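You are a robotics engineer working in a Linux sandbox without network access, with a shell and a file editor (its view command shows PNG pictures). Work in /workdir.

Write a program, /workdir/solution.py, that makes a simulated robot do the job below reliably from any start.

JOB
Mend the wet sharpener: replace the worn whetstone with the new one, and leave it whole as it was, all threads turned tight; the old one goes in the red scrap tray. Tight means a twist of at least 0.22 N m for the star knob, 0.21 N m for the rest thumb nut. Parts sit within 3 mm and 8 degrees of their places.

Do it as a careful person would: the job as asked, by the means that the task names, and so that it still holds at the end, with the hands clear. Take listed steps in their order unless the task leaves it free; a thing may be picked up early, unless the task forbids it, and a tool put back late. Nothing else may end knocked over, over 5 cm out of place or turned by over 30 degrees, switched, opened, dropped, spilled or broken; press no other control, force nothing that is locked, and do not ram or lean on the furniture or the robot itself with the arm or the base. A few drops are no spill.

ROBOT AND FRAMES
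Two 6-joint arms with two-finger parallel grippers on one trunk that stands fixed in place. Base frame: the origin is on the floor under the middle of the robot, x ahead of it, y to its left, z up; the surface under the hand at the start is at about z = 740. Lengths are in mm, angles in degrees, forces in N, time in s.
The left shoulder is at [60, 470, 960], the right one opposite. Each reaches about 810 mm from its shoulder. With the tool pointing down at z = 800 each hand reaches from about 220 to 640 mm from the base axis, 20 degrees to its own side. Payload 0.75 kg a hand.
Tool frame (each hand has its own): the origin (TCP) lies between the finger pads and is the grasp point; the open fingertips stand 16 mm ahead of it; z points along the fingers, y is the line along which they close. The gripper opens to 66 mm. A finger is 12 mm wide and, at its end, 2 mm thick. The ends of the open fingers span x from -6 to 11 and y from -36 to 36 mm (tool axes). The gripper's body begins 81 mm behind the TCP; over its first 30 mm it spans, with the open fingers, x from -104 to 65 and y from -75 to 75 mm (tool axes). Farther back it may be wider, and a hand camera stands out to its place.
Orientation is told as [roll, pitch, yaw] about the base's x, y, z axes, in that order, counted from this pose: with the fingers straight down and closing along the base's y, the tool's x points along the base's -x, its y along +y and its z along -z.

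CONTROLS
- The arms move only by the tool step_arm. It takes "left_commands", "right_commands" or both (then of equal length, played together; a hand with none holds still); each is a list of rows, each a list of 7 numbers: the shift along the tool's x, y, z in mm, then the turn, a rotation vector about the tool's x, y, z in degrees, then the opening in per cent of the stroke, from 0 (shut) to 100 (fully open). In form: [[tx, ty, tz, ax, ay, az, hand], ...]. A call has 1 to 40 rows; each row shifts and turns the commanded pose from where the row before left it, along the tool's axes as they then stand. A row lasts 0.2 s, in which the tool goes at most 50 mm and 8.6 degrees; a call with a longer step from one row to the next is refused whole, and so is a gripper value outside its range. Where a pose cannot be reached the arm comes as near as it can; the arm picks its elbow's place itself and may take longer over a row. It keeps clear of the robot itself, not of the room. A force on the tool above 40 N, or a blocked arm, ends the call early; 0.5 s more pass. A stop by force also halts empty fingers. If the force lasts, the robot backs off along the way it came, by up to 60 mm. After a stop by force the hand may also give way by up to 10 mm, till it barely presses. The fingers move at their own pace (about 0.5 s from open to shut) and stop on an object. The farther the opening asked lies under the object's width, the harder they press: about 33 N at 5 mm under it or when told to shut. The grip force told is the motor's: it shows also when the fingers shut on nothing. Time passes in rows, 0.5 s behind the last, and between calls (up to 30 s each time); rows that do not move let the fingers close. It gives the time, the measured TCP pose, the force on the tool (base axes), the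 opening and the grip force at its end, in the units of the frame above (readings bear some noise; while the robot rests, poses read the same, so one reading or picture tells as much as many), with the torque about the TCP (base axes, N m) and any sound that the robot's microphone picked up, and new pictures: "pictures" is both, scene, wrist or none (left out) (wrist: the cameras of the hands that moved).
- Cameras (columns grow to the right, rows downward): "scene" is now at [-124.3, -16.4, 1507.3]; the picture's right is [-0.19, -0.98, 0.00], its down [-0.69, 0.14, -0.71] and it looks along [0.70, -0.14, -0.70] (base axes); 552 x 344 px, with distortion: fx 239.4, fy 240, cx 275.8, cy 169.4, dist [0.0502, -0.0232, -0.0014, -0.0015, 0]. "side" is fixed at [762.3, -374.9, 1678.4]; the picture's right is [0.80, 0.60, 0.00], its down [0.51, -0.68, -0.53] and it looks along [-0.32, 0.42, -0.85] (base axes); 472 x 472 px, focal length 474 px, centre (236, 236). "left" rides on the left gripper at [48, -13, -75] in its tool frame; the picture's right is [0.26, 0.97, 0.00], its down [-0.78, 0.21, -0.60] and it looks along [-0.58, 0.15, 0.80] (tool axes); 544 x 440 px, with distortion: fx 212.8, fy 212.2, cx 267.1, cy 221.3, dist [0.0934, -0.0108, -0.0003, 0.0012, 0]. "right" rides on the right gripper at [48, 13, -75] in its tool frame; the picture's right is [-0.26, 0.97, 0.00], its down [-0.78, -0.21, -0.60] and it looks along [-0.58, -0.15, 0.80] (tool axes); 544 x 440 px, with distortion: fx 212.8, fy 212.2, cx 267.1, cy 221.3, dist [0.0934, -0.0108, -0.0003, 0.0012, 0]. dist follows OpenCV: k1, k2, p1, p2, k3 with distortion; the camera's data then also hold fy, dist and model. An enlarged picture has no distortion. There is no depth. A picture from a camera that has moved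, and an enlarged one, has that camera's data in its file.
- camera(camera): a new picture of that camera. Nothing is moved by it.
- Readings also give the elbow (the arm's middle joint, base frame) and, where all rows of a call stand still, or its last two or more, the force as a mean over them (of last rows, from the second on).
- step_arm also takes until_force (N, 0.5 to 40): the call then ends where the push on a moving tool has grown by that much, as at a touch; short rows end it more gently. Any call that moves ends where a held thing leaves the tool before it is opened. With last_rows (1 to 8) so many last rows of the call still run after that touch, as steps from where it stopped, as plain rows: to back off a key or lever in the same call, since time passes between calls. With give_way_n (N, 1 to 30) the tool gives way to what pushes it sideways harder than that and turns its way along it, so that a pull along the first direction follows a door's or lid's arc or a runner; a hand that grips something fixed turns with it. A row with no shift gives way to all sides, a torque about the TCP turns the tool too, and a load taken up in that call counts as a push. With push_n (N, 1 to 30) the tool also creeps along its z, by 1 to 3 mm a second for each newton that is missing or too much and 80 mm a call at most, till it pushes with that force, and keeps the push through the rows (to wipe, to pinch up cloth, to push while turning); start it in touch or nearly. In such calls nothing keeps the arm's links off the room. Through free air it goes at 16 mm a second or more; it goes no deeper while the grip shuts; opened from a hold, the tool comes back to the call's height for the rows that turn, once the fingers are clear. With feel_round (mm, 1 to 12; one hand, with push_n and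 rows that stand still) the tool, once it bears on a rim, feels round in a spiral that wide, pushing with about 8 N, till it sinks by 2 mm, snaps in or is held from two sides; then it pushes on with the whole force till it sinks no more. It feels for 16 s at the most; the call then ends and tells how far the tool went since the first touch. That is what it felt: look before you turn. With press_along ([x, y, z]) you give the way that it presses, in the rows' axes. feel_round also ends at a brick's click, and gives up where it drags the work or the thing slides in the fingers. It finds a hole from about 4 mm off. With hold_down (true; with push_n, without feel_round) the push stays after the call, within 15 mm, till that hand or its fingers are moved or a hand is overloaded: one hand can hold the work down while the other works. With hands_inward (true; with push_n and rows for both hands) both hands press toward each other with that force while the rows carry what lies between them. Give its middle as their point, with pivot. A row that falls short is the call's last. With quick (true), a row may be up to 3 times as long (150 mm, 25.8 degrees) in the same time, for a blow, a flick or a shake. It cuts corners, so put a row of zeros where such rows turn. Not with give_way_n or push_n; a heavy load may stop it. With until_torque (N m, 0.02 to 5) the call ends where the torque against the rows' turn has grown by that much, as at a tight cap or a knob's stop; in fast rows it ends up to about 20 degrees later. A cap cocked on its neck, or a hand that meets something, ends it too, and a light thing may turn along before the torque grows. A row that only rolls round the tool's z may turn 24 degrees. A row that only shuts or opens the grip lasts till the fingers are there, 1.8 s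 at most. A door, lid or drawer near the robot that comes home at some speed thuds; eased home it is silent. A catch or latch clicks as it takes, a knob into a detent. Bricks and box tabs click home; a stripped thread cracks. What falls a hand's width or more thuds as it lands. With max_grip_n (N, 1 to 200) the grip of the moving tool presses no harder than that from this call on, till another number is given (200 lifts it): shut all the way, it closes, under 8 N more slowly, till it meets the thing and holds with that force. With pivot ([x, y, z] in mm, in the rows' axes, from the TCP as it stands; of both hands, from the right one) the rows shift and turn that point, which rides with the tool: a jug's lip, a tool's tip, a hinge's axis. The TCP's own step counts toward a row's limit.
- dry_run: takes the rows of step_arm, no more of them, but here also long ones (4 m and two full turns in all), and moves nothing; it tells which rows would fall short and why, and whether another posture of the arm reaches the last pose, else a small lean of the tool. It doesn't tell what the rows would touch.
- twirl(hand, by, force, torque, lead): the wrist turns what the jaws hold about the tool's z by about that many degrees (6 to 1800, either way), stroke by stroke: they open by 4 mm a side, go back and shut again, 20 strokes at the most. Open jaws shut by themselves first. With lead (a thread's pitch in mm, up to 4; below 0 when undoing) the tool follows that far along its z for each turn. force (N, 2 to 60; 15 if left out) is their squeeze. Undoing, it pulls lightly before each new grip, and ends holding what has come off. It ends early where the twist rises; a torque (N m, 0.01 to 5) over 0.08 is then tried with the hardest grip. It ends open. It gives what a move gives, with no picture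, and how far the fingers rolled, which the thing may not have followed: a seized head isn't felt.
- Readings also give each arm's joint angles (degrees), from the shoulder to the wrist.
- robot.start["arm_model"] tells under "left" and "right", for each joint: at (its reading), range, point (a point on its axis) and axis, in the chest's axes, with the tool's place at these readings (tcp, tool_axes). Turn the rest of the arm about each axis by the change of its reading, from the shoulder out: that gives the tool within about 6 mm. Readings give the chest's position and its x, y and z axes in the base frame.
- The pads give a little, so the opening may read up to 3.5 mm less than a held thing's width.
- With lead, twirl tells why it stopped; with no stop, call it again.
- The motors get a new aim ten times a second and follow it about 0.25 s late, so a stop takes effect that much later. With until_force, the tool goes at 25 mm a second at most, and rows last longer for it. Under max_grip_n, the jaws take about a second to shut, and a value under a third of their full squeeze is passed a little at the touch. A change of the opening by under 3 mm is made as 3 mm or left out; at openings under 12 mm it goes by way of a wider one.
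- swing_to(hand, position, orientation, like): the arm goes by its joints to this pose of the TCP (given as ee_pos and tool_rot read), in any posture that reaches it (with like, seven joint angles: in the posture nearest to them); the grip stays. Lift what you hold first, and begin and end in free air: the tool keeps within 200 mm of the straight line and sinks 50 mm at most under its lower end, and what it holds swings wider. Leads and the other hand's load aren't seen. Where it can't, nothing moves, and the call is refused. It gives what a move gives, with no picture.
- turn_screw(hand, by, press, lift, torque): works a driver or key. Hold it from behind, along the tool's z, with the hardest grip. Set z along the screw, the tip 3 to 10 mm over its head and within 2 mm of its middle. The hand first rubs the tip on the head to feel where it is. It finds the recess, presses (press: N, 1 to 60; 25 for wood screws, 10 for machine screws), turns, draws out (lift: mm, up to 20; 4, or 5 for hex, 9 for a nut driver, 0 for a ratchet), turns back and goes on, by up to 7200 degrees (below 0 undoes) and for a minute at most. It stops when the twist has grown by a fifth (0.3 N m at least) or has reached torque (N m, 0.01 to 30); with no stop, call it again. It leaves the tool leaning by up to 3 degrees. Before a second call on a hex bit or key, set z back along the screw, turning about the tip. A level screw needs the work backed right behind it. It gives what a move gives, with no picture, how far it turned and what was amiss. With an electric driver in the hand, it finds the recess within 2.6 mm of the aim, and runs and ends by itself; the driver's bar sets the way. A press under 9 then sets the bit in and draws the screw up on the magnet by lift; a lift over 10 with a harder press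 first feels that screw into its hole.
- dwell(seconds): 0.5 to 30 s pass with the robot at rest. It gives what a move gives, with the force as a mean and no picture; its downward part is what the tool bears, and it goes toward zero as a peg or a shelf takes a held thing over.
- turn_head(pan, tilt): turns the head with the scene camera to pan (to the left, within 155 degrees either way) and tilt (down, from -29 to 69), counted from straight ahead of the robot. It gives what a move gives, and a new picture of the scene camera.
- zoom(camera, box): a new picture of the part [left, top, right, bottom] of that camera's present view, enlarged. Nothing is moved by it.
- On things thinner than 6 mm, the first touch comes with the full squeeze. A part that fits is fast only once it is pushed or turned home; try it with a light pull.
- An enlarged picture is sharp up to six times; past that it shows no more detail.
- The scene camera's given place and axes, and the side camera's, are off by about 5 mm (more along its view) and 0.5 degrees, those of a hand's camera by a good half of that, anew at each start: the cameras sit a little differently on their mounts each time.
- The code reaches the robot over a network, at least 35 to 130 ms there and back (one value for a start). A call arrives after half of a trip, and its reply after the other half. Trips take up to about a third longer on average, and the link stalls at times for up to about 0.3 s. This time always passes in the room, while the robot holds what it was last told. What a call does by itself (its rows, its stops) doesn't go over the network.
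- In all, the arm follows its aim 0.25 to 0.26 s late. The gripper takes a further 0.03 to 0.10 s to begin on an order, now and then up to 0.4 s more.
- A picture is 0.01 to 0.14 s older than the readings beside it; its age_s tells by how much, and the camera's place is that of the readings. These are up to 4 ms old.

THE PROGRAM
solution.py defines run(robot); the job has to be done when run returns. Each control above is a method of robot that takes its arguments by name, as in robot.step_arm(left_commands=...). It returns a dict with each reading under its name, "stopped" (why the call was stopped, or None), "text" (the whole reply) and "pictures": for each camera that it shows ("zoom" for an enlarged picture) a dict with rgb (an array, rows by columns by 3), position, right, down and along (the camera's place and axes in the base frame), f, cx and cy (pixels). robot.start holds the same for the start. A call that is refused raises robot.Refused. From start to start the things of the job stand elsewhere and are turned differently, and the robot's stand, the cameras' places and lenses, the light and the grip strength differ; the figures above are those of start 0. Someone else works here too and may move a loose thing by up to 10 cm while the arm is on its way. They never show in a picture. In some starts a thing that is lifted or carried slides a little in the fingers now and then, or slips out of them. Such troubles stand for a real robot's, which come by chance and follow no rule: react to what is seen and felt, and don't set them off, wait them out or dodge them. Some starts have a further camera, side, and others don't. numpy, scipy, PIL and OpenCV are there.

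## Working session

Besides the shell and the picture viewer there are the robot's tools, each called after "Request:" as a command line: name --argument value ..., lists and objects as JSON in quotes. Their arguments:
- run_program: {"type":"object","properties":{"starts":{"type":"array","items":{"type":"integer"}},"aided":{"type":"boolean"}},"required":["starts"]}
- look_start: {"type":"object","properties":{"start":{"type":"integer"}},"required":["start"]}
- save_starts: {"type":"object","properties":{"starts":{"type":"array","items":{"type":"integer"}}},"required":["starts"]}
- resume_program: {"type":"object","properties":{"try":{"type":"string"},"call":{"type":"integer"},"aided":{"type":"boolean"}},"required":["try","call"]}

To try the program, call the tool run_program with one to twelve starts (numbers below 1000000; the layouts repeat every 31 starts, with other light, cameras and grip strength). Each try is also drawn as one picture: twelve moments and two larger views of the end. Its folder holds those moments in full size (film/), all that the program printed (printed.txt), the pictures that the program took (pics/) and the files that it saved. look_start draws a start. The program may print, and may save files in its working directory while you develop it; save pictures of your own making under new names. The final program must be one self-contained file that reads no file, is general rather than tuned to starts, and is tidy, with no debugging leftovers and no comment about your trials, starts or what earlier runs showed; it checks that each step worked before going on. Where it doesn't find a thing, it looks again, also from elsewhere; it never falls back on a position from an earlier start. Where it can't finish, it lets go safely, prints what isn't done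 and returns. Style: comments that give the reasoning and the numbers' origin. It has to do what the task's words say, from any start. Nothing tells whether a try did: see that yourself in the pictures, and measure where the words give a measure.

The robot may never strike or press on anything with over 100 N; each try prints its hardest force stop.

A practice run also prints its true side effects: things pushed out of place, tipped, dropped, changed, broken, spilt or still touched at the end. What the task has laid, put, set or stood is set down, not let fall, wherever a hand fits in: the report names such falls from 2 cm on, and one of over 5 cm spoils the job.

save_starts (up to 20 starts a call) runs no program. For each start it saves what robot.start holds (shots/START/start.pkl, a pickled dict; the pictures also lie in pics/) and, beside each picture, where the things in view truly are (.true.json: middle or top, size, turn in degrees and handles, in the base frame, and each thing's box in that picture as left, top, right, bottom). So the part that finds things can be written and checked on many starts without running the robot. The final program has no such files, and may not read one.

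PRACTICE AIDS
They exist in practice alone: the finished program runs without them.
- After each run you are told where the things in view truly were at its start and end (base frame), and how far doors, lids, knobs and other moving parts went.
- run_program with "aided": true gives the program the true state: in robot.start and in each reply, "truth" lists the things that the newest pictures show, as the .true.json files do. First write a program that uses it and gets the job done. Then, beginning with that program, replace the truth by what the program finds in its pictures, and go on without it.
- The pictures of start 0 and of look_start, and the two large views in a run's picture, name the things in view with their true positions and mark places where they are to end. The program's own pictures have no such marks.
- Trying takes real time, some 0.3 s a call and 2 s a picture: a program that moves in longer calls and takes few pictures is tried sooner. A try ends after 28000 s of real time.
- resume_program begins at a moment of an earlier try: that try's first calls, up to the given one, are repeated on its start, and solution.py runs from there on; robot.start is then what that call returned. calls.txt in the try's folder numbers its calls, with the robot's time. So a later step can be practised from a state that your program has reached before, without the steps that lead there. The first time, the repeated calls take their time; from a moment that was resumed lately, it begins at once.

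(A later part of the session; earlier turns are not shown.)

Request:
run_program --starts '[65,66,67,68,69,70,71,72,73,74,75,76]' --aided true

```text
start 65: the program ran to its end; ended at 795 s after 429 calls; force stops 0; side effects: none; picture: runs/032_start65/film.png
truly, at the start (base frame, mm): new whetstone middle [500.0, 375.0, 774.0], turned -90.0 degrees; stone flange middle [415.0, 100.0, 864.0], turned -90.0 degrees; tool rest middle [368.0, 100.0, 874.0], turned -90.0 degrees; drip feeder middle [507.0, 100.0, 891.0], turned -90.0 degrees; star knob middle [415.0, 100.0, 881.0], turned -90.0 degrees; rest thumb nut middle [368.0, 195.0, 881.0], turned -90.0 degrees; rest thumb nut middle [368.0, 5.0, 881.0], turned -90.0 degrees; worn whetstone middle [415.0, 100.0, 847.0], turned -90.0 degrees; red scrap tray top [485.0, -175.0, 756.0], turned 90.0 degrees; wet sharpener middle [440.0, 100.0, 820.0], turned -90.0 degrees; sharpener board middle [445.0, 100.0, 752.0], turned -90.0 degrees; red scrap tray middle [485.0, -175.0, 763.0], turned -90.0 degrees
truly, at the end (base frame, mm): new whetstone middle [500.0, 375.0, 774.0], turned -90.0 degrees; stone flange middle [322.0, 285.0, 759.0], turned -94.0 degrees; tool rest middle [372.0, 376.0, 761.0], turned -90.0 degrees; drip feeder middle [323.0, 440.0, 788.0], turned 0.0 degrees; star knob middle [515.0, 180.0, 837.0], turned -144.0 degrees; rest thumb nut middle [323.0, 372.0, 760.0], turned -23.0 degrees; rest thumb nut middle [345.0, -139.0, 760.0], turned 172.0 degrees; worn whetstone middle [415.0, 100.0, 847.0], turned -90.0 degrees; red scrap tray top [485.0, -175.0, 756.0], turned 90.0 degrees; wet sharpener middle [440.0, 100.0, 820.0], turned -90.0 degrees; sharpener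 board middle [445.0, 100.0, 752.0], turned -90.0 degrees; sharpener leaflet middle [741.0, 101.0, 873.0], turned -83.0 degrees
55 Trying to take off the drip feeder: it does not go down into its place.
147 Trying to take off the left thumb nut: forced drop.
259 Trying to take off the right thumb nut: forced drop.
400 Trying to take off the stone flange: forced drop.
429 END t 795.4 wall 1400 cpu 70

start 66: the program ran to its end; ended at 1059 s after 338 calls; force stops 0; side effects: none; picture: runs/032_start66/film.png
truly, at the start (base frame, mm): new whetstone middle [500.0, 125.0, 774.0], turned -90.0 degrees; stone flange middle [415.0, -150.0, 864.0], turned -90.0 degrees; tool rest middle [368.0, -150.0, 874.0], turned -90.0 degrees; drip feeder middle [507.0, -150.0, 891.0], turned -90.0 degrees; star knob middle [415.0, -150.0, 881.0], turned -90.0 degrees; rest thumb nut middle [368.0, -55.0, 881.0], turned -90.0 degrees; rest thumb nut middle [368.0, -245.0, 881.0], turned -90.0 degrees; worn whetstone middle [415.0, -150.0, 847.0], turned -90.0 degrees; red scrap tray top [485.0, -425.0, 756.0], turned 90.0 degrees; wet sharpener middle [440.0, -150.0, 820.0], turned -90.0 degrees; sharpener board middle [445.0, -150.0, 752.0], turned -90.0 degrees; red scrap tray middle [485.0, -425.0, 763.0], turned -90.0 degrees
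truly, at the end (base frame, mm): new whetstone middle [500.0, 125.0, 774.0], turned -90.0 degrees; stone flange middle [415.0, -150.0, 864.0], turned -90.0 degrees; tool rest middle [385.0, -431.0, 782.0], turned 173.0 degrees; drip feeder middle [324.0, -483.0, 788.0], turned -179.0 degrees; star knob middle [415.0, -150.0, 881.0], turned -90.0 degrees; rest thumb nut middle [325.0, -418.0, 760.0], turned -24.0 degrees; rest thumb nut middle [358.0, -431.0, 760.0], turned -12.0 degrees; worn whetstone middle [415.0, -150.0, 847.0], turned -90.0 degrees; red scrap tray top [485.0, -425.0, 756.0], turned 90.0 degrees; green boot sock middle [475.0, 508.0, 743.0], its own corners (two of the hem, then the upper outer ends) [[303.0, 553.0, 746.0], [476.0, 422.0, 741.0], [663.0, 516.0, 742.0], [624.0, 586.0, 745.0]], the middle of its top edge [462.0, 520.0, 742.0], 100% lying open; red scrap tray middle [485.0, -425.0, 763.0], turned -90.0 degrees; green boot sock middle [475.0, 636.0, 743.0], its own corners (two of the hem, then the upper outer ends) [[303.0, 681.0, 746.0], [476.0, 550.0, 741.0], [663.0, 644.0, 742.0], [624.0, 714.0, 745.0]], the middle of its top edge [462.0, 648.0, 742.0], 100% lying open
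151 Trying to take off the left thumb nut: forced drop.
267 Trying to take off the right thumb nut: forced drop.
298 Trying to take off the tool rest: forced drop.
309 Trying to take off the tool rest: the tool rest is not to be seen.
317 Trying to take off the tool rest: the tool rest is not to be seen.
323 Trying to take off the tool rest: the tool rest is not to be seen.
329 Trying to take off the tool rest: the tool rest is not to be seen.
337 Trying to take off the tool rest: the tool rest is not to be seen.
337 Giving up: no attempt worked. Not done: take off the tool rest; take off the star knob; take off the stone flange; put the worn stone in the scrap tray; fit the new stone; fit the stone flange; fit and tighten the star knob; fit the tool rest; fit and tighten the right thumb nut; fit and tighten the left thumb nut; fit the drip feeder.
338 END t 1058.5 wall 6236 cpu 4633

start 67: the program ran to its end; ended at 843 s after 379 calls; force stops 0; side effects: none; picture: runs/032_start67/film.png
truly, at the start (base frame, mm): new whetstone middle [550.0, 125.0, 774.0], turned -90.0 degrees; stone flange middle [465.0, -150.0, 864.0], turned -90.0 degrees; tool rest middle [418.0, -150.0, 874.0], turned -90.0 degrees; drip feeder middle [557.0, -150.0, 891.0], turned -90.0 degrees; star knob middle [465.0, -150.0, 881.0], turned -90.0 degrees; rest thumb nut middle [418.0, -55.0, 881.0], turned -90.0 degrees; rest thumb nut middle [418.0, -245.0, 881.0], turned -90.0 degrees; worn whetstone middle [465.0, -150.0, 847.0], turned -90.0 degrees; red scrap tray top [535.0, -425.0, 756.0], turned 90.0 degrees; wet sharpener middle [490.0, -150.0, 820.0], turned -90.0 degrees; sharpener board middle [495.0, -150.0, 752.0], turned -90.0 degrees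; red scrap tray middle [535.0, -425.0, 763.0], turned -90.0 degrees
truly, at the end (base frame, mm): new whetstone middle [550.0, 125.0, 774.0], turned -90.0 degrees; stone flange middle [465.0, -150.0, 864.0], turned -90.0 degrees; tool rest middle [418.0, -150.0, 874.0], turned -90.0 degrees; drip feeder middle [388.0, -491.0, 788.0], turned -30.0 degrees; star knob middle [465.0, -150.0, 881.0], turned -90.0 degrees; rest thumb nut middle [375.0, 121.0, 760.0], turned -163.0 degrees; rest thumb nut middle [610.0, -352.0, 770.0], turned 112.0 degrees; worn whetstone middle [465.0, -150.0, 847.0], turned -90.0 degrees; red scrap tray top [536.0, -425.0, 756.0], turned 90.0 degrees; green boot sock middle [525.0, 508.0, 743.0], its own corners (two of the hem, then the upper outer ends) [[353.0, 553.0, 746.0], [526.0, 422.0, 741.0], [713.0, 516.0, 742.0], [674.0, 587.0, 745.0]], the middle of its top edge [512.0, 520.0, 742.0], 100% lying open; red scrap tray middle [536.0, -425.0, 763.0], turned -90.0 degrees; green boot sock middle [525.0, 636.0, 743.0], its own corners (two of the hem, then the upper outer ends) [[353.0, 681.0, 746.0], [526.0, 550.0, 741.0], [713.0, 644.0, 742.0], [674.0, 715.0, 745.0]], the middle of its top edge [512.0, 648.0, 742.0], 100% lying open
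49 Trying to take off the drip feeder: forced drop.
140 Trying to take off the left thumb nut: forced drop.
309 Trying to take off the right thumb nut: forced drop.
368 Trying to take off the right thumb nut: the fingers missed the right thumb nut.
378 Giving up: neither hand can bring the right thumb nut to its place. Not done: take off the right thumb nut; take off the tool rest; take off the star knob; take off the stone flange; put the worn stone in the scrap tray; fit the new stone; fit the stone flange; fit and tighten the star knob; fit the tool rest; fit and tighten the right thumb nut; fit and tighten the left thumb nut; fit the drip feeder.
379 END t 842.9 wall 1587 cpu 190

start 68: the program ran to its end; ended at 1029 s after 498 calls; force stops 0; side effects: none; picture: runs/032_start68/film.png
truly, at the start (base frame, mm): new whetstone middle [550.0, 175.0, 774.0], turned -90.0 degrees; stone flange middle [465.0, -100.0, 864.0], turned -90.0 degrees; tool rest middle [418.0, -100.0, 874.0], turned -90.0 degrees; drip feeder middle [557.0, -100.0, 891.0], turned -90.0 degrees; star knob middle [465.0, -100.0, 881.0], turned -90.0 degrees; rest thumb nut middle [418.0, -5.0, 881.0], turned -90.0 degrees; rest thumb nut middle [418.0, -195.0, 881.0], turned -90.0 degrees; worn whetstone middle [465.0, -100.0, 847.0], turned -90.0 degrees; red scrap tray top [535.0, -375.0, 756.0], turned 90.0 degrees; red scrap tray middle [535.0, -375.0, 763.0], turned -90.0 degrees; wet sharpener middle [490.0, -100.0, 820.0], turned -90.0 degrees; sharpener board middle [495.0, -100.0, 752.0], turned -90.0 degrees
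truly, at the end (base frame, mm): new whetstone middle [550.0, 175.0, 774.0], turned -90.0 degrees; stone flange middle [465.0, -100.0, 864.0], turned -90.0 degrees; tool rest middle [429.0, -254.0, 761.0], turned 173.0 degrees; drip feeder middle [373.0, -440.0, 788.0], turned -180.0 degrees; star knob middle [393.0, -390.0, 776.0], turned -124.0 degrees; rest thumb nut middle [409.0, -404.0, 760.0], turned -22.0 degrees; rest thumb nut middle [373.0, -372.0, 760.0], turned 125.0 degrees; worn whetstone middle [465.0, -100.0, 847.0], turned -90.0 degrees; red scrap tray top [535.0, -375.0, 756.0], turned 90.0 degrees; green boot sock middle [525.0, 558.0, 743.0], its own corners (two of the hem, then the upper outer ends) [[353.0, 603.0, 746.0], [526.0, 472.0, 741.0], [713.0, 566.0, 742.0], [674.0, 636.0, 745.0]], the middle of its top edge [512.0, 570.0, 742.0], 100% lying open; red scrap tray middle [535.0, -375.0, 763.0], turned -90.0 degrees; green boot sock middle [525.0, 686.0, 743.0], its own corners (two of the hem, then the upper outer ends) [[353.0, 731.0, 746.0], [526.0, 600.0, 741.0], [713.0, 694.0, 742.0], [674.0, 764.0, 745.0]], the middle of its top edge [512.0, 698.0, 742.0], 100% lying open
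45 Trying to take off the drip feeder: forced drop.
216 Trying to take off the left thumb nut: forced drop.
298 Trying to take off the right thumb nut: forced drop.
398 Trying to take off the tool rest: forced drop.
490 Trying to take off the star knob: forced drop.
497 Giving up: neither hand can bring the star knob to its place. Not done: take off the star knob; take off the stone flange; put the worn stone in the scrap tray; fit the new stone; fit the stone flange; fit and tighten the star knob; fit the tool rest; fit and tighten the right thumb nut; fit and tighten the left thumb nut; fit the drip feeder.
498 END t 1029.0 wall 2106 cpu 366

start 69: the program ran to its end; ended at 840 s after 431 calls; force stops 0; side effects: none; picture: runs/032_start69/film.png
truly, at the start (base frame, mm): new whetstone middle [450.0, 325.0, 774.0], turned -90.0 degrees; stone flange middle [365.0, 50.0, 864.0], turned -90.0 degrees; tool rest middle [318.0, 50.0, 874.0], turned -90.0 degrees; drip feeder middle [457.0, 50.0, 891.0], turned -90.0 degrees; star knob middle [365.0, 50.0, 881.0], turned -90.0 degrees; rest thumb nut middle [318.0, 145.0, 881.0], turned -90.0 degrees; rest thumb nut middle [318.0, -45.0, 881.0], turned -90.0 degrees; worn whetstone middle [365.0, 50.0, 847.0], turned -90.0 degrees; red scrap tray top [435.0, -225.0, 756.0], turned 90.0 degrees; wet sharpener middle [390.0, 50.0, 820.0], turned -90.0 degrees; sharpener board middle [395.0, 50.0, 752.0], turned -90.0 degrees; red scrap tray middle [435.0, -225.0, 763.0], turned -90.0 degrees
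truly, at the end (base frame, mm): new whetstone middle [450.0, 325.0, 774.0], turned -90.0 degrees; stone flange middle [271.0, -135.0, 759.0], turned -75.0 degrees; tool rest middle [327.0, -218.0, 761.0], turned -90.0 degrees; drip feeder middle [316.0, 240.0, 788.0], turned -105.0 degrees; star knob middle [468.0, 129.0, 840.0], turned -65.0 degrees; rest thumb nut middle [346.0, 343.0, 760.0], turned -92.0 degrees; rest thumb nut middle [294.0, -231.0, 760.0], turned 138.0 degrees; worn whetstone middle [365.0, 50.0, 847.0], turned -90.0 degrees; red scrap tray top [435.0, -225.0, 756.0], turned 90.0 degrees; red scrap tray middle [435.0, -225.0, 763.0], turned -90.0 degrees; wet sharpener middle [390.0, 50.0, 820.0], turned -90.0 degrees; sharpener board middle [395.0, 50.0, 752.0], turned -90.0 degrees; green boot sock middle [425.0, 708.0, 743.0], its own corners (two of the hem, then the upper outer ends) [[253.0, 753.0, 746.0], [426.0, 622.0, 741.0], [613.0, 716.0, 742.0], [574.0, 786.0, 745.0]], the middle of its top edge [412.0, 720.0, 742.0], 100% lying open
47 Trying to take off the drip feeder: forced drop.
130 Trying to take off the left thumb nut: forced drop.
225 Trying to take off the right thumb nut: forced drop.
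257 Trying to take off the tool rest: forced drop.
371 Trying to take off the star knob: forced drop.
431 END t 839.7 wall 1992 cpu 335

start 70: the program ran to its end; ended at 1209 s after 509 calls; force stops 0; side effects: none; picture: runs/032_start70/film.png
truly, at the start (base frame, mm): new whetstone middle [550.0, 225.0, 774.0], turned -90.0 degrees; stone flange middle [465.0, -50.0, 864.0], turned -90.0 degrees; tool rest middle [418.0, -50.0, 874.0], turned -90.0 degrees; drip feeder middle [557.0, -50.0, 891.0], turned -90.0 degrees; star knob middle [465.0, -50.0, 881.0], turned -90.0 degrees; rest thumb nut middle [418.0, 45.0, 881.0], turned -90.0 degrees; rest thumb nut middle [418.0, -145.0, 881.0], turned -90.0 degrees; worn whetstone middle [465.0, -50.0, 847.0], turned -90.0 degrees; red scrap tray top [535.0, -325.0, 756.0], turned 90.0 degrees; wet sharpener middle [490.0, -50.0, 820.0], turned -90.0 degrees; sharpener board middle [495.0, -50.0, 752.0], turned -90.0 degrees; red scrap tray middle [535.0, -325.0, 763.0], turned -90.0 degrees
truly, at the end (base frame, mm): new whetstone middle [550.0, 225.0, 774.0], turned -90.0 degrees; stone flange middle [465.0, -50.0, 864.0], turned -90.0 degrees; tool rest middle [423.0, -324.0, 761.0], turned -90.0 degrees; drip feeder middle [373.0, -388.0, 788.0], turned 180.0 degrees; star knob middle [393.0, -284.0, 769.0], turned -28.0 degrees; rest thumb nut middle [489.0, 103.0, 760.0], turned -9.0 degrees; rest thumb nut middle [374.0, -320.0, 760.0], turned -16.0 degrees; worn whetstone middle [465.0, -50.0, 847.0], turned -90.0 degrees; red scrap tray top [535.0, -325.0, 756.0], turned 90.0 degrees; sharpener leaflet middle [807.0, -96.0, 873.0], turned -83.0 degrees; wet sharpener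 middle [490.0, -50.0, 820.0], turned -90.0 degrees; sharpener board middle [495.0, -50.0, 752.0], turned -90.0 degrees; red scrap tray middle [535.0, -325.0, 763.0], turned -90.0 degrees
146 Trying to take off the left thumb nut: forced drop.
368 Trying to take off the star knob: forced drop.
408 Trying to take off the star knob: stopped in row 40 (left hand): the arm was blocked; the commanded pose is now the measured one.
426 Trying to take off the star knob: stopped in row 22 (left hand): the arm was blocked; the commanded pose is now the measured one.
461 Trying to take off the star knob: it does not lie where it was seen.
495 Trying to take off the star knob: it does not lie where it was seen.
507 Giving up: neither hand can bring the star knob to its place. Not done: take off the star knob; take off the stone flange; put the worn stone in the scrap tray; fit the new stone; fit the stone flange; fit and tighten the star knob; fit the tool rest; fit and tighten the right thumb nut; fit and tighten the left thumb nut; fit the drip feeder.
509 END t 1209.5 wall 2185 cpu 294

start 71: the program ran to its end; ended at 847 s after 430 calls; force stops 0; side effects: none; picture: runs/032_start71/film.png
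truly, at the start (base frame, mm): new whetstone middle [450.0, 175.0, 774.0], turned -90.0 degrees; stone flange middle [365.0, -100.0, 864.0], turned -90.0 degrees; tool rest middle [318.0, -100.0, 874.0], turned -90.0 degrees; drip feeder middle [457.0, -100.0, 891.0], turned -90.0 degrees; star knob middle [365.0, -100.0, 881.0], turned -90.0 degrees; rest thumb nut middle [318.0, -5.0, 881.0], turned -90.0 degrees; rest thumb nut middle [318.0, -195.0, 881.0], turned -90.0 degrees; worn whetstone middle [365.0, -100.0, 847.0], turned -90.0 degrees; red scrap tray top [435.0, -375.0, 756.0], turned 90.0 degrees; wet sharpener middle [390.0, -100.0, 820.0], turned -90.0 degrees; red scrap tray middle [435.0, -375.0, 763.0], turned -90.0 degrees; sharpener board middle [395.0, -100.0, 752.0], turned -90.0 degrees; sharpener leaflet middle [696.0, -121.0, 873.0], turned -96.0 degrees
truly, at the end (base frame, mm): new whetstone middle [450.0, 175.0, 774.0], turned -90.0 degrees; stone flange middle [270.0, -285.0, 759.0], turned -121.0 degrees; tool rest middle [413.0, -263.0, 761.0], turned 180.0 degrees; drip feeder middle [250.0, -460.0, 788.0], turned -90.0 degrees; star knob middle [466.0, -179.0, 837.0], turned 72.0 degrees; rest thumb nut middle [274.0, 170.0, 760.0], turned -22.0 degrees; rest thumb nut middle [314.0, -361.0, 760.0], turned 88.0 degrees; worn whetstone middle [365.0, -100.0, 847.0], turned -90.0 degrees; red scrap tray top [435.0, -375.0, 756.0], turned 90.0 degrees; red scrap tray middle [435.0, -375.0, 763.0], turned -90.0 degrees; wet sharpener middle [390.0, -100.0, 820.0], turned -90.0 degrees; sharpener board middle [395.0, -100.0, 752.0], turned -90.0 degrees; green boot sock middle [425.0, 558.0, 743.0], its own corners (two of the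 hem, then the upper outer ends) [[253.0, 603.0, 746.0], [426.0, 472.0, 741.0], [613.0, 566.0, 742.0], [574.0, 636.0, 745.0]], the middle of its top edge [412.0, 570.0, 742.0], 100% lying open; green boot sock middle [425.0, 686.0, 743.0], its own corners (two of the hem, then the upper outer ends) [[253.0, 731.0, 746.0], [426.0, 600.0, 741.0], [613.0, 694.0, 742.0], [574.0, 764.0, 745.0]], the middle of its top edge [412.0, 698.0, 742.0], 100% lying open; sharpener leaflet middle [696.0, -121.0, 873.0], turned -96.0 degrees
47 Trying to take off the drip feeder: forced drop.
170 Trying to take off the left thumb nut: forced drop.
279 Trying to take off the right thumb nut: forced drop.
430 END t 847.0 wall 1704 cpu 203

start 72: the program ran to its end; ended at 938 s after 442 calls; force stops 0; side effects: none; picture: runs/032_start72/film.png
truly, at the start (base frame, mm): new whetstone middle [500.0, 125.0, 774.0], turned -90.0 degrees; stone flange middle [415.0, -150.0, 864.0], turned -90.0 degrees; tool rest middle [368.0, -150.0, 874.0], turned -90.0 degrees; drip feeder middle [507.0, -150.0, 891.0], turned -90.0 degrees; star knob middle [415.0, -150.0, 881.0], turned -90.0 degrees; rest thumb nut middle [368.0, -55.0, 881.0], turned -90.0 degrees; rest thumb nut middle [368.0, -245.0, 881.0], turned -90.0 degrees; worn whetstone middle [415.0, -150.0, 847.0], turned -90.0 degrees; red scrap tray top [485.0, -425.0, 756.0], turned 90.0 degrees; wet sharpener middle [440.0, -150.0, 820.0], turned -90.0 degrees; sharpener board middle [445.0, -150.0, 752.0], turned -90.0 degrees; red scrap tray middle [485.0, -425.0, 763.0], turned -90.0 degrees
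truly, at the end (base frame, mm): new whetstone middle [500.0, 125.0, 774.0], turned -90.0 degrees; stone flange middle [415.0, -150.0, 864.0], turned -90.0 degrees; tool rest middle [368.0, -419.0, 761.0], turned -90.0 degrees; drip feeder middle [323.0, -489.0, 788.0], turned -180.0 degrees; star knob middle [378.0, -399.0, 783.0], turned -170.0 degrees; rest thumb nut middle [325.0, -370.0, 760.0], turned -55.0 degrees; rest thumb nut middle [323.0, -422.0, 760.0], turned -82.0 degrees; worn whetstone middle [415.0, -150.0, 847.0], turned -90.0 degrees; red scrap tray top [485.0, -425.0, 756.0], turned 90.0 degrees; green boot sock middle [475.0, 508.0, 743.0], its own corners (two of the hem, then the upper outer ends) [[303.0, 553.0, 746.0], [476.0, 422.0, 741.0], [663.0, 516.0, 742.0], [624.0, 586.0, 745.0]], the middle of its top edge [462.0, 520.0, 742.0], 100% lying open; red scrap tray middle [485.0, -425.0, 763.0], turned -90.0 degrees; green boot sock middle [475.0, 636.0, 743.0], its own corners (two of the hem, then the upper outer ends) [[303.0, 681.0, 746.0], [476.0, 550.0, 741.0], [663.0, 644.0, 742.0], [624.0, 714.0, 745.0]], the middle of its top edge [462.0, 648.0, 742.0], 100% lying open
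46 Trying to take off the drip feeder: forced drop.
198 Trying to take off the left thumb nut: forced drop.
312 Trying to take off the tool rest: forced drop.
419 Trying to take off the star knob: forced drop.
435 Trying to take off the star knob: it is not between the fingers.
441 Giving up: neither hand can bring the star knob to its place. Not done: take off the star knob; take off the stone flange; put the worn stone in the scrap tray; fit the new stone; fit the stone flange; fit and tighten the star knob; fit the tool rest; fit and tighten the right thumb nut; fit and tighten the left thumb nut; fit the drip feeder.
442 END t 938.4 wall 2071 cpu 353

start 73: the program ran to its end; ended at 1276 s after 517 calls; force stops 0; side effects: none; picture: runs/032_start73/film.png
truly, at the start (base frame, mm): new whetstone middle [450.0, 325.0, 774.0], turned -90.0 degrees; stone flange middle [365.0, 50.0, 864.0], turned -90.0 degrees; tool rest middle [318.0, 50.0, 874.0], turned -90.0 degrees; drip feeder middle [457.0, 50.0, 891.0], turned -90.0 degrees; star knob middle [365.0, 50.0, 881.0], turned -90.0 degrees; rest thumb nut middle [318.0, 145.0, 881.0], turned -90.0 degrees; rest thumb nut middle [318.0, -45.0, 881.0], turned -90.0 degrees; worn whetstone middle [365.0, 50.0, 847.0], turned -90.0 degrees; red scrap tray top [435.0, -225.0, 756.0], turned 90.0 degrees; wet sharpener middle [390.0, 50.0, 820.0], turned -90.0 degrees; red scrap tray middle [435.0, -225.0, 763.0], turned -90.0 degrees; sharpener board middle [395.0, 50.0, 752.0], turned -90.0 degrees; sharpener leaflet middle [683.0, -6.0, 873.0], turned -96.0 degrees
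truly, at the end (base frame, mm): new whetstone middle [450.0, 325.0, 774.0], turned -90.0 degrees; stone flange middle [365.0, 50.0, 864.0], turned -90.0 degrees; tool rest middle [324.0, 326.0, 761.0], turned 90.0 degrees; drip feeder middle [270.0, 393.0, 788.0], turned -10.0 degrees; star knob middle [339.0, 184.0, 769.0], turned -169.0 degrees; rest thumb nut middle [291.0, 221.0, 760.0], turned 11.0 degrees; rest thumb nut middle [274.0, -220.0, 760.0], turned -32.0 degrees; worn whetstone middle [365.0, 50.0, 847.0], turned -90.0 degrees; red scrap tray top [435.0, -225.0, 756.0], turned 90.0 degrees; green boot sock middle [425.0, 708.0, 743.0], its own corners (two of the hem, then the upper outer ends) [[253.0, 753.0, 746.0], [426.0, 622.0, 741.0], [613.0, 716.0, 742.0], [574.0, 786.0, 745.0]], the middle of its top edge [412.0, 720.0, 742.0], 100% lying open
133 Trying to take off the left thumb nut: forced drop.
252 Trying to take off the tool rest: forced drop.
362 Trying to take off the star knob: forced drop.
403 Trying to take off the star knob: it does not lie where it was seen.
416 Trying to take off the star knob: it is not between the fingers.
452 Trying to take off the star knob: it does not lie where it was seen.
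493 Trying to take off the star knob: it does not lie where it was seen.
516 Trying to take off the star knob: it is not between the fingers.
516 Giving up: no attempt worked. Not done: take off the star knob; take off the stone flange; put the worn stone in the scrap tray; fit the new stone; fit the stone flange; fit and tighten the star knob; fit the tool rest; fit and tighten the right thumb nut; fit and tighten the left thumb nut; fit the drip feeder.
517 END t 1276.2 wall 2430 cpu 466

start 74: the program ran to its end; ended at 813 s after 316 calls; force stops 0; side effects: none; picture: runs/032_start74/film.png
truly, at the start (base frame, mm): new whetstone middle [450.0, 225.0, 774.0], turned -90.0 degrees; stone flange middle [365.0, -50.0, 864.0], turned -90.0 degrees; tool rest middle [318.0, -50.0, 874.0], turned -90.0 degrees; drip feeder middle [457.0, -50.0, 891.0], turned -90.0 degrees; star knob middle [365.0, -50.0, 881.0], turned -90.0 degrees; rest thumb nut middle [318.0, 45.0, 881.0], turned -90.0 degrees; rest thumb nut middle [318.0, -145.0, 881.0], turned -90.0 degrees; worn whetstone middle [365.0, -50.0, 847.0], turned -90.0 degrees; red scrap tray top [435.0, -325.0, 756.0], turned 90.0 degrees; wet sharpener middle [390.0, -50.0, 820.0], turned -90.0 degrees; sharpener board middle [395.0, -50.0, 752.0], turned -90.0 degrees; red scrap tray middle [435.0, -325.0, 763.0], turned -90.0 degrees
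truly, at the end (base frame, mm): new whetstone middle [450.0, 225.0, 774.0], turned -90.0 degrees; stone flange middle [365.0, -50.0, 864.0], turned -90.0 degrees; tool rest middle [318.0, -50.0, 874.0], turned -90.0 degrees; drip feeder middle [276.0, -390.0, 788.0], turned 180.0 degrees; star knob middle [365.0, -50.0, 881.0], turned -90.0 degrees; rest thumb nut middle [369.0, 145.0, 760.0], turned -9.0 degrees; rest thumb nut middle [362.0, -398.0, 764.0], turned 164.0 degrees; worn whetstone middle [365.0, -50.0, 847.0], turned -90.0 degrees; red scrap tray top [435.0, -325.0, 756.0], turned 90.0 degrees; green boot sock middle [425.0, 608.0, 743.0], its own corners (two of the hem, then the upper outer ends) [[253.0, 653.0, 746.0], [426.0, 522.0, 741.0], [613.0, 616.0, 742.0], [574.0, 686.0, 745.0]], the middle of its top edge [412.0, 620.0, 742.0], 100% lying open; green boot sock middle [425.0, 736.0, 743.0], its own corners (two of the hem, then the upper outer ends) [[253.0, 781.0, 746.0], [426.0, 650.0, 741.0], [613.0, 744.0, 742.0], [574.0, 814.0, 745.0]], the middle of its top edge [412.0, 748.0, 742.0], 100% lying open; red scrap tray middle [435.0, -325.0, 763.0], turned -90.0 degrees
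136 Trying to take off the left thumb nut: forced drop.
222 Trying to take off the right thumb nut: forced drop.
249 Trying to take off the right thumb nut: something holds the hand back.
256 Trying to take off the right thumb nut: something holds the hand back.
262 Trying to take off the right thumb nut: something holds the hand back.
268 Trying to take off the right thumb nut: something holds the hand back.
274 Trying to take off the right thumb nut: something holds the hand back.
274 Giving up: no attempt worked. Not done: take off the right thumb nut; take off the tool rest; take off the star knob; take off the stone flange; put the worn stone in the scrap tray; fit the new stone; fit the stone flange; fit and tighten the star knob; fit the tool rest; fit and tighten the right thumb nut; fit and tighten the left thumb nut; fit the drip feeder.
280 Trying to let go: something holds the hand back.
286 Trying to let go: something holds the hand back.
292 Trying to let go: something holds the hand back.
298 Trying to let go: something holds the hand back.
304 Trying to let go: something holds the hand back.
310 Trying to let go: something holds the hand back.
316 END t 812.8 wall 1529 cpu 93

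start 75: the program ran to its end; ended at 851 s after 465 calls; force stops 0; side effects: none; picture: runs/032_start75/film.png
truly, at the start (base frame, mm): new whetstone middle [500.0, 275.0, 774.0], turned -90.0 degrees; stone flange middle [415.0, 0.0, 864.0], turned -90.0 degrees; tool rest middle [368.0, 0.0, 874.0], turned -90.0 degrees; drip feeder middle [507.0, 0.0, 891.0], turned -90.0 degrees; star knob middle [415.0, 0.0, 881.0], turned -90.0 degrees; rest thumb nut middle [368.0, 95.0, 881.0], turned -90.0 degrees; rest thumb nut middle [368.0, -95.0, 881.0], turned -90.0 degrees; worn whetstone middle [415.0, 0.0, 847.0], turned -90.0 degrees; red scrap tray top [485.0, -275.0, 756.0], turned 90.0 degrees; wet sharpener middle [440.0, 0.0, 820.0], turned -90.0 degrees; sharpener board middle [445.0, 0.0, 752.0], turned -90.0 degrees; red scrap tray middle [485.0, -275.0, 763.0], turned -90.0 degrees
truly, at the end (base frame, mm): new whetstone middle [500.0, 275.0, 774.0], turned -90.0 degrees; stone flange middle [321.0, 187.0, 759.0], turned -89.0 degrees; tool rest middle [367.0, -282.0, 761.0], turned -90.0 degrees; drip feeder middle [303.0, 359.0, 788.0], turned -89.0 degrees; star knob middle [515.0, 78.0, 837.0], turned 0.0 degrees; rest thumb nut middle [377.0, 273.0, 760.0], turned -3.0 degrees; rest thumb nut middle [355.0, -154.0, 760.0], turned -147.0 degrees; worn whetstone middle [415.0, 0.0, 847.0], turned -90.0 degrees; red scrap tray top [485.0, -275.0, 756.0], turned 90.0 degrees; wet sharpener middle [440.0, 0.0, 820.0], turned -90.0 degrees; sharpener board middle [445.0, 0.0, 752.0], turned -90.0 degrees; sharpener leaflet middle [756.0, 51.0, 873.0], turned -84.0 degrees
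52 Trying to take off the drip feeder: forced drop.
207 Trying to take off the left thumb nut: forced drop.
293 Trying to take off the right thumb nut: forced drop.
465 END t 851.0 wall 1642 cpu 155

start 76: the program ran to its end; ended at 743 s after 391 calls; force stops 0; side effects: none; picture: runs/032_start76/film.png
truly, at the start (base frame, mm): new whetstone middle [550.0, 225.0, 774.0], turned -90.0 degrees; stone flange middle [465.0, -50.0, 864.0], turned -90.0 degrees; tool rest middle [418.0, -50.0, 874.0], turned -90.0 degrees; drip feeder middle [557.0, -50.0, 891.0], turned -90.0 degrees; star knob middle [465.0, -50.0, 881.0], turned -90.0 degrees; rest thumb nut middle [418.0, 45.0, 881.0], turned -90.0 degrees; rest thumb nut middle [418.0, -145.0, 881.0], turned -90.0 degrees; worn whetstone middle [465.0, -50.0, 847.0], turned -90.0 degrees; red scrap tray top [535.0, -325.0, 756.0], turned 90.0 degrees; wet sharpener middle [490.0, -50.0, 820.0], turned -90.0 degrees; sharpener board middle [495.0, -50.0, 752.0], turned -90.0 degrees; red scrap tray middle [535.0, -325.0, 763.0], turned -90.0 degrees
truly, at the end (base frame, mm): new whetstone middle [550.0, 225.0, 774.0], turned -90.0 degrees; stone flange middle [465.0, -50.0, 864.0], turned -90.0 degrees; tool rest middle [420.0, -324.0, 761.0], turned -90.0 degrees; drip feeder middle [374.0, -389.0, 788.0], turned -179.0 degrees; star knob middle [401.0, -351.0, 771.0], turned -155.0 degrees; rest thumb nut middle [372.0, 223.0, 760.0], turned -31.0 degrees; rest thumb nut middle [375.0, -321.0, 760.0], turned 168.0 degrees; worn whetstone middle [465.0, -50.0, 847.0], turned -90.0 degrees; red scrap tray top [535.0, -325.0, 756.0], turned 90.0 degrees; green boot sock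 middle [525.0, 608.0, 743.0], its own corners (two of the hem, then the upper outer ends) [[353.0, 653.0, 746.0], [526.0, 522.0, 741.0], [713.0, 616.0, 742.0], [674.0, 686.0, 745.0]], the middle of its top edge [512.0, 620.0, 742.0], 100% lying open
224 Trying to take off the right thumb nut: forced drop.
380 Trying to take off the star knob: forced drop.
390 Giving up: neither hand can bring the star knob to its place. Not done: take off the star knob; take off the stone flange; put the worn stone in the scrap tray; fit the new stone; fit the stone flange; fit and tighten the star knob; fit the tool rest; fit and tighten the right thumb nut; fit and tighten the left thumb nut; fit the drip feeder.
391 END t 743.2 wall 1324 cpu 77
```

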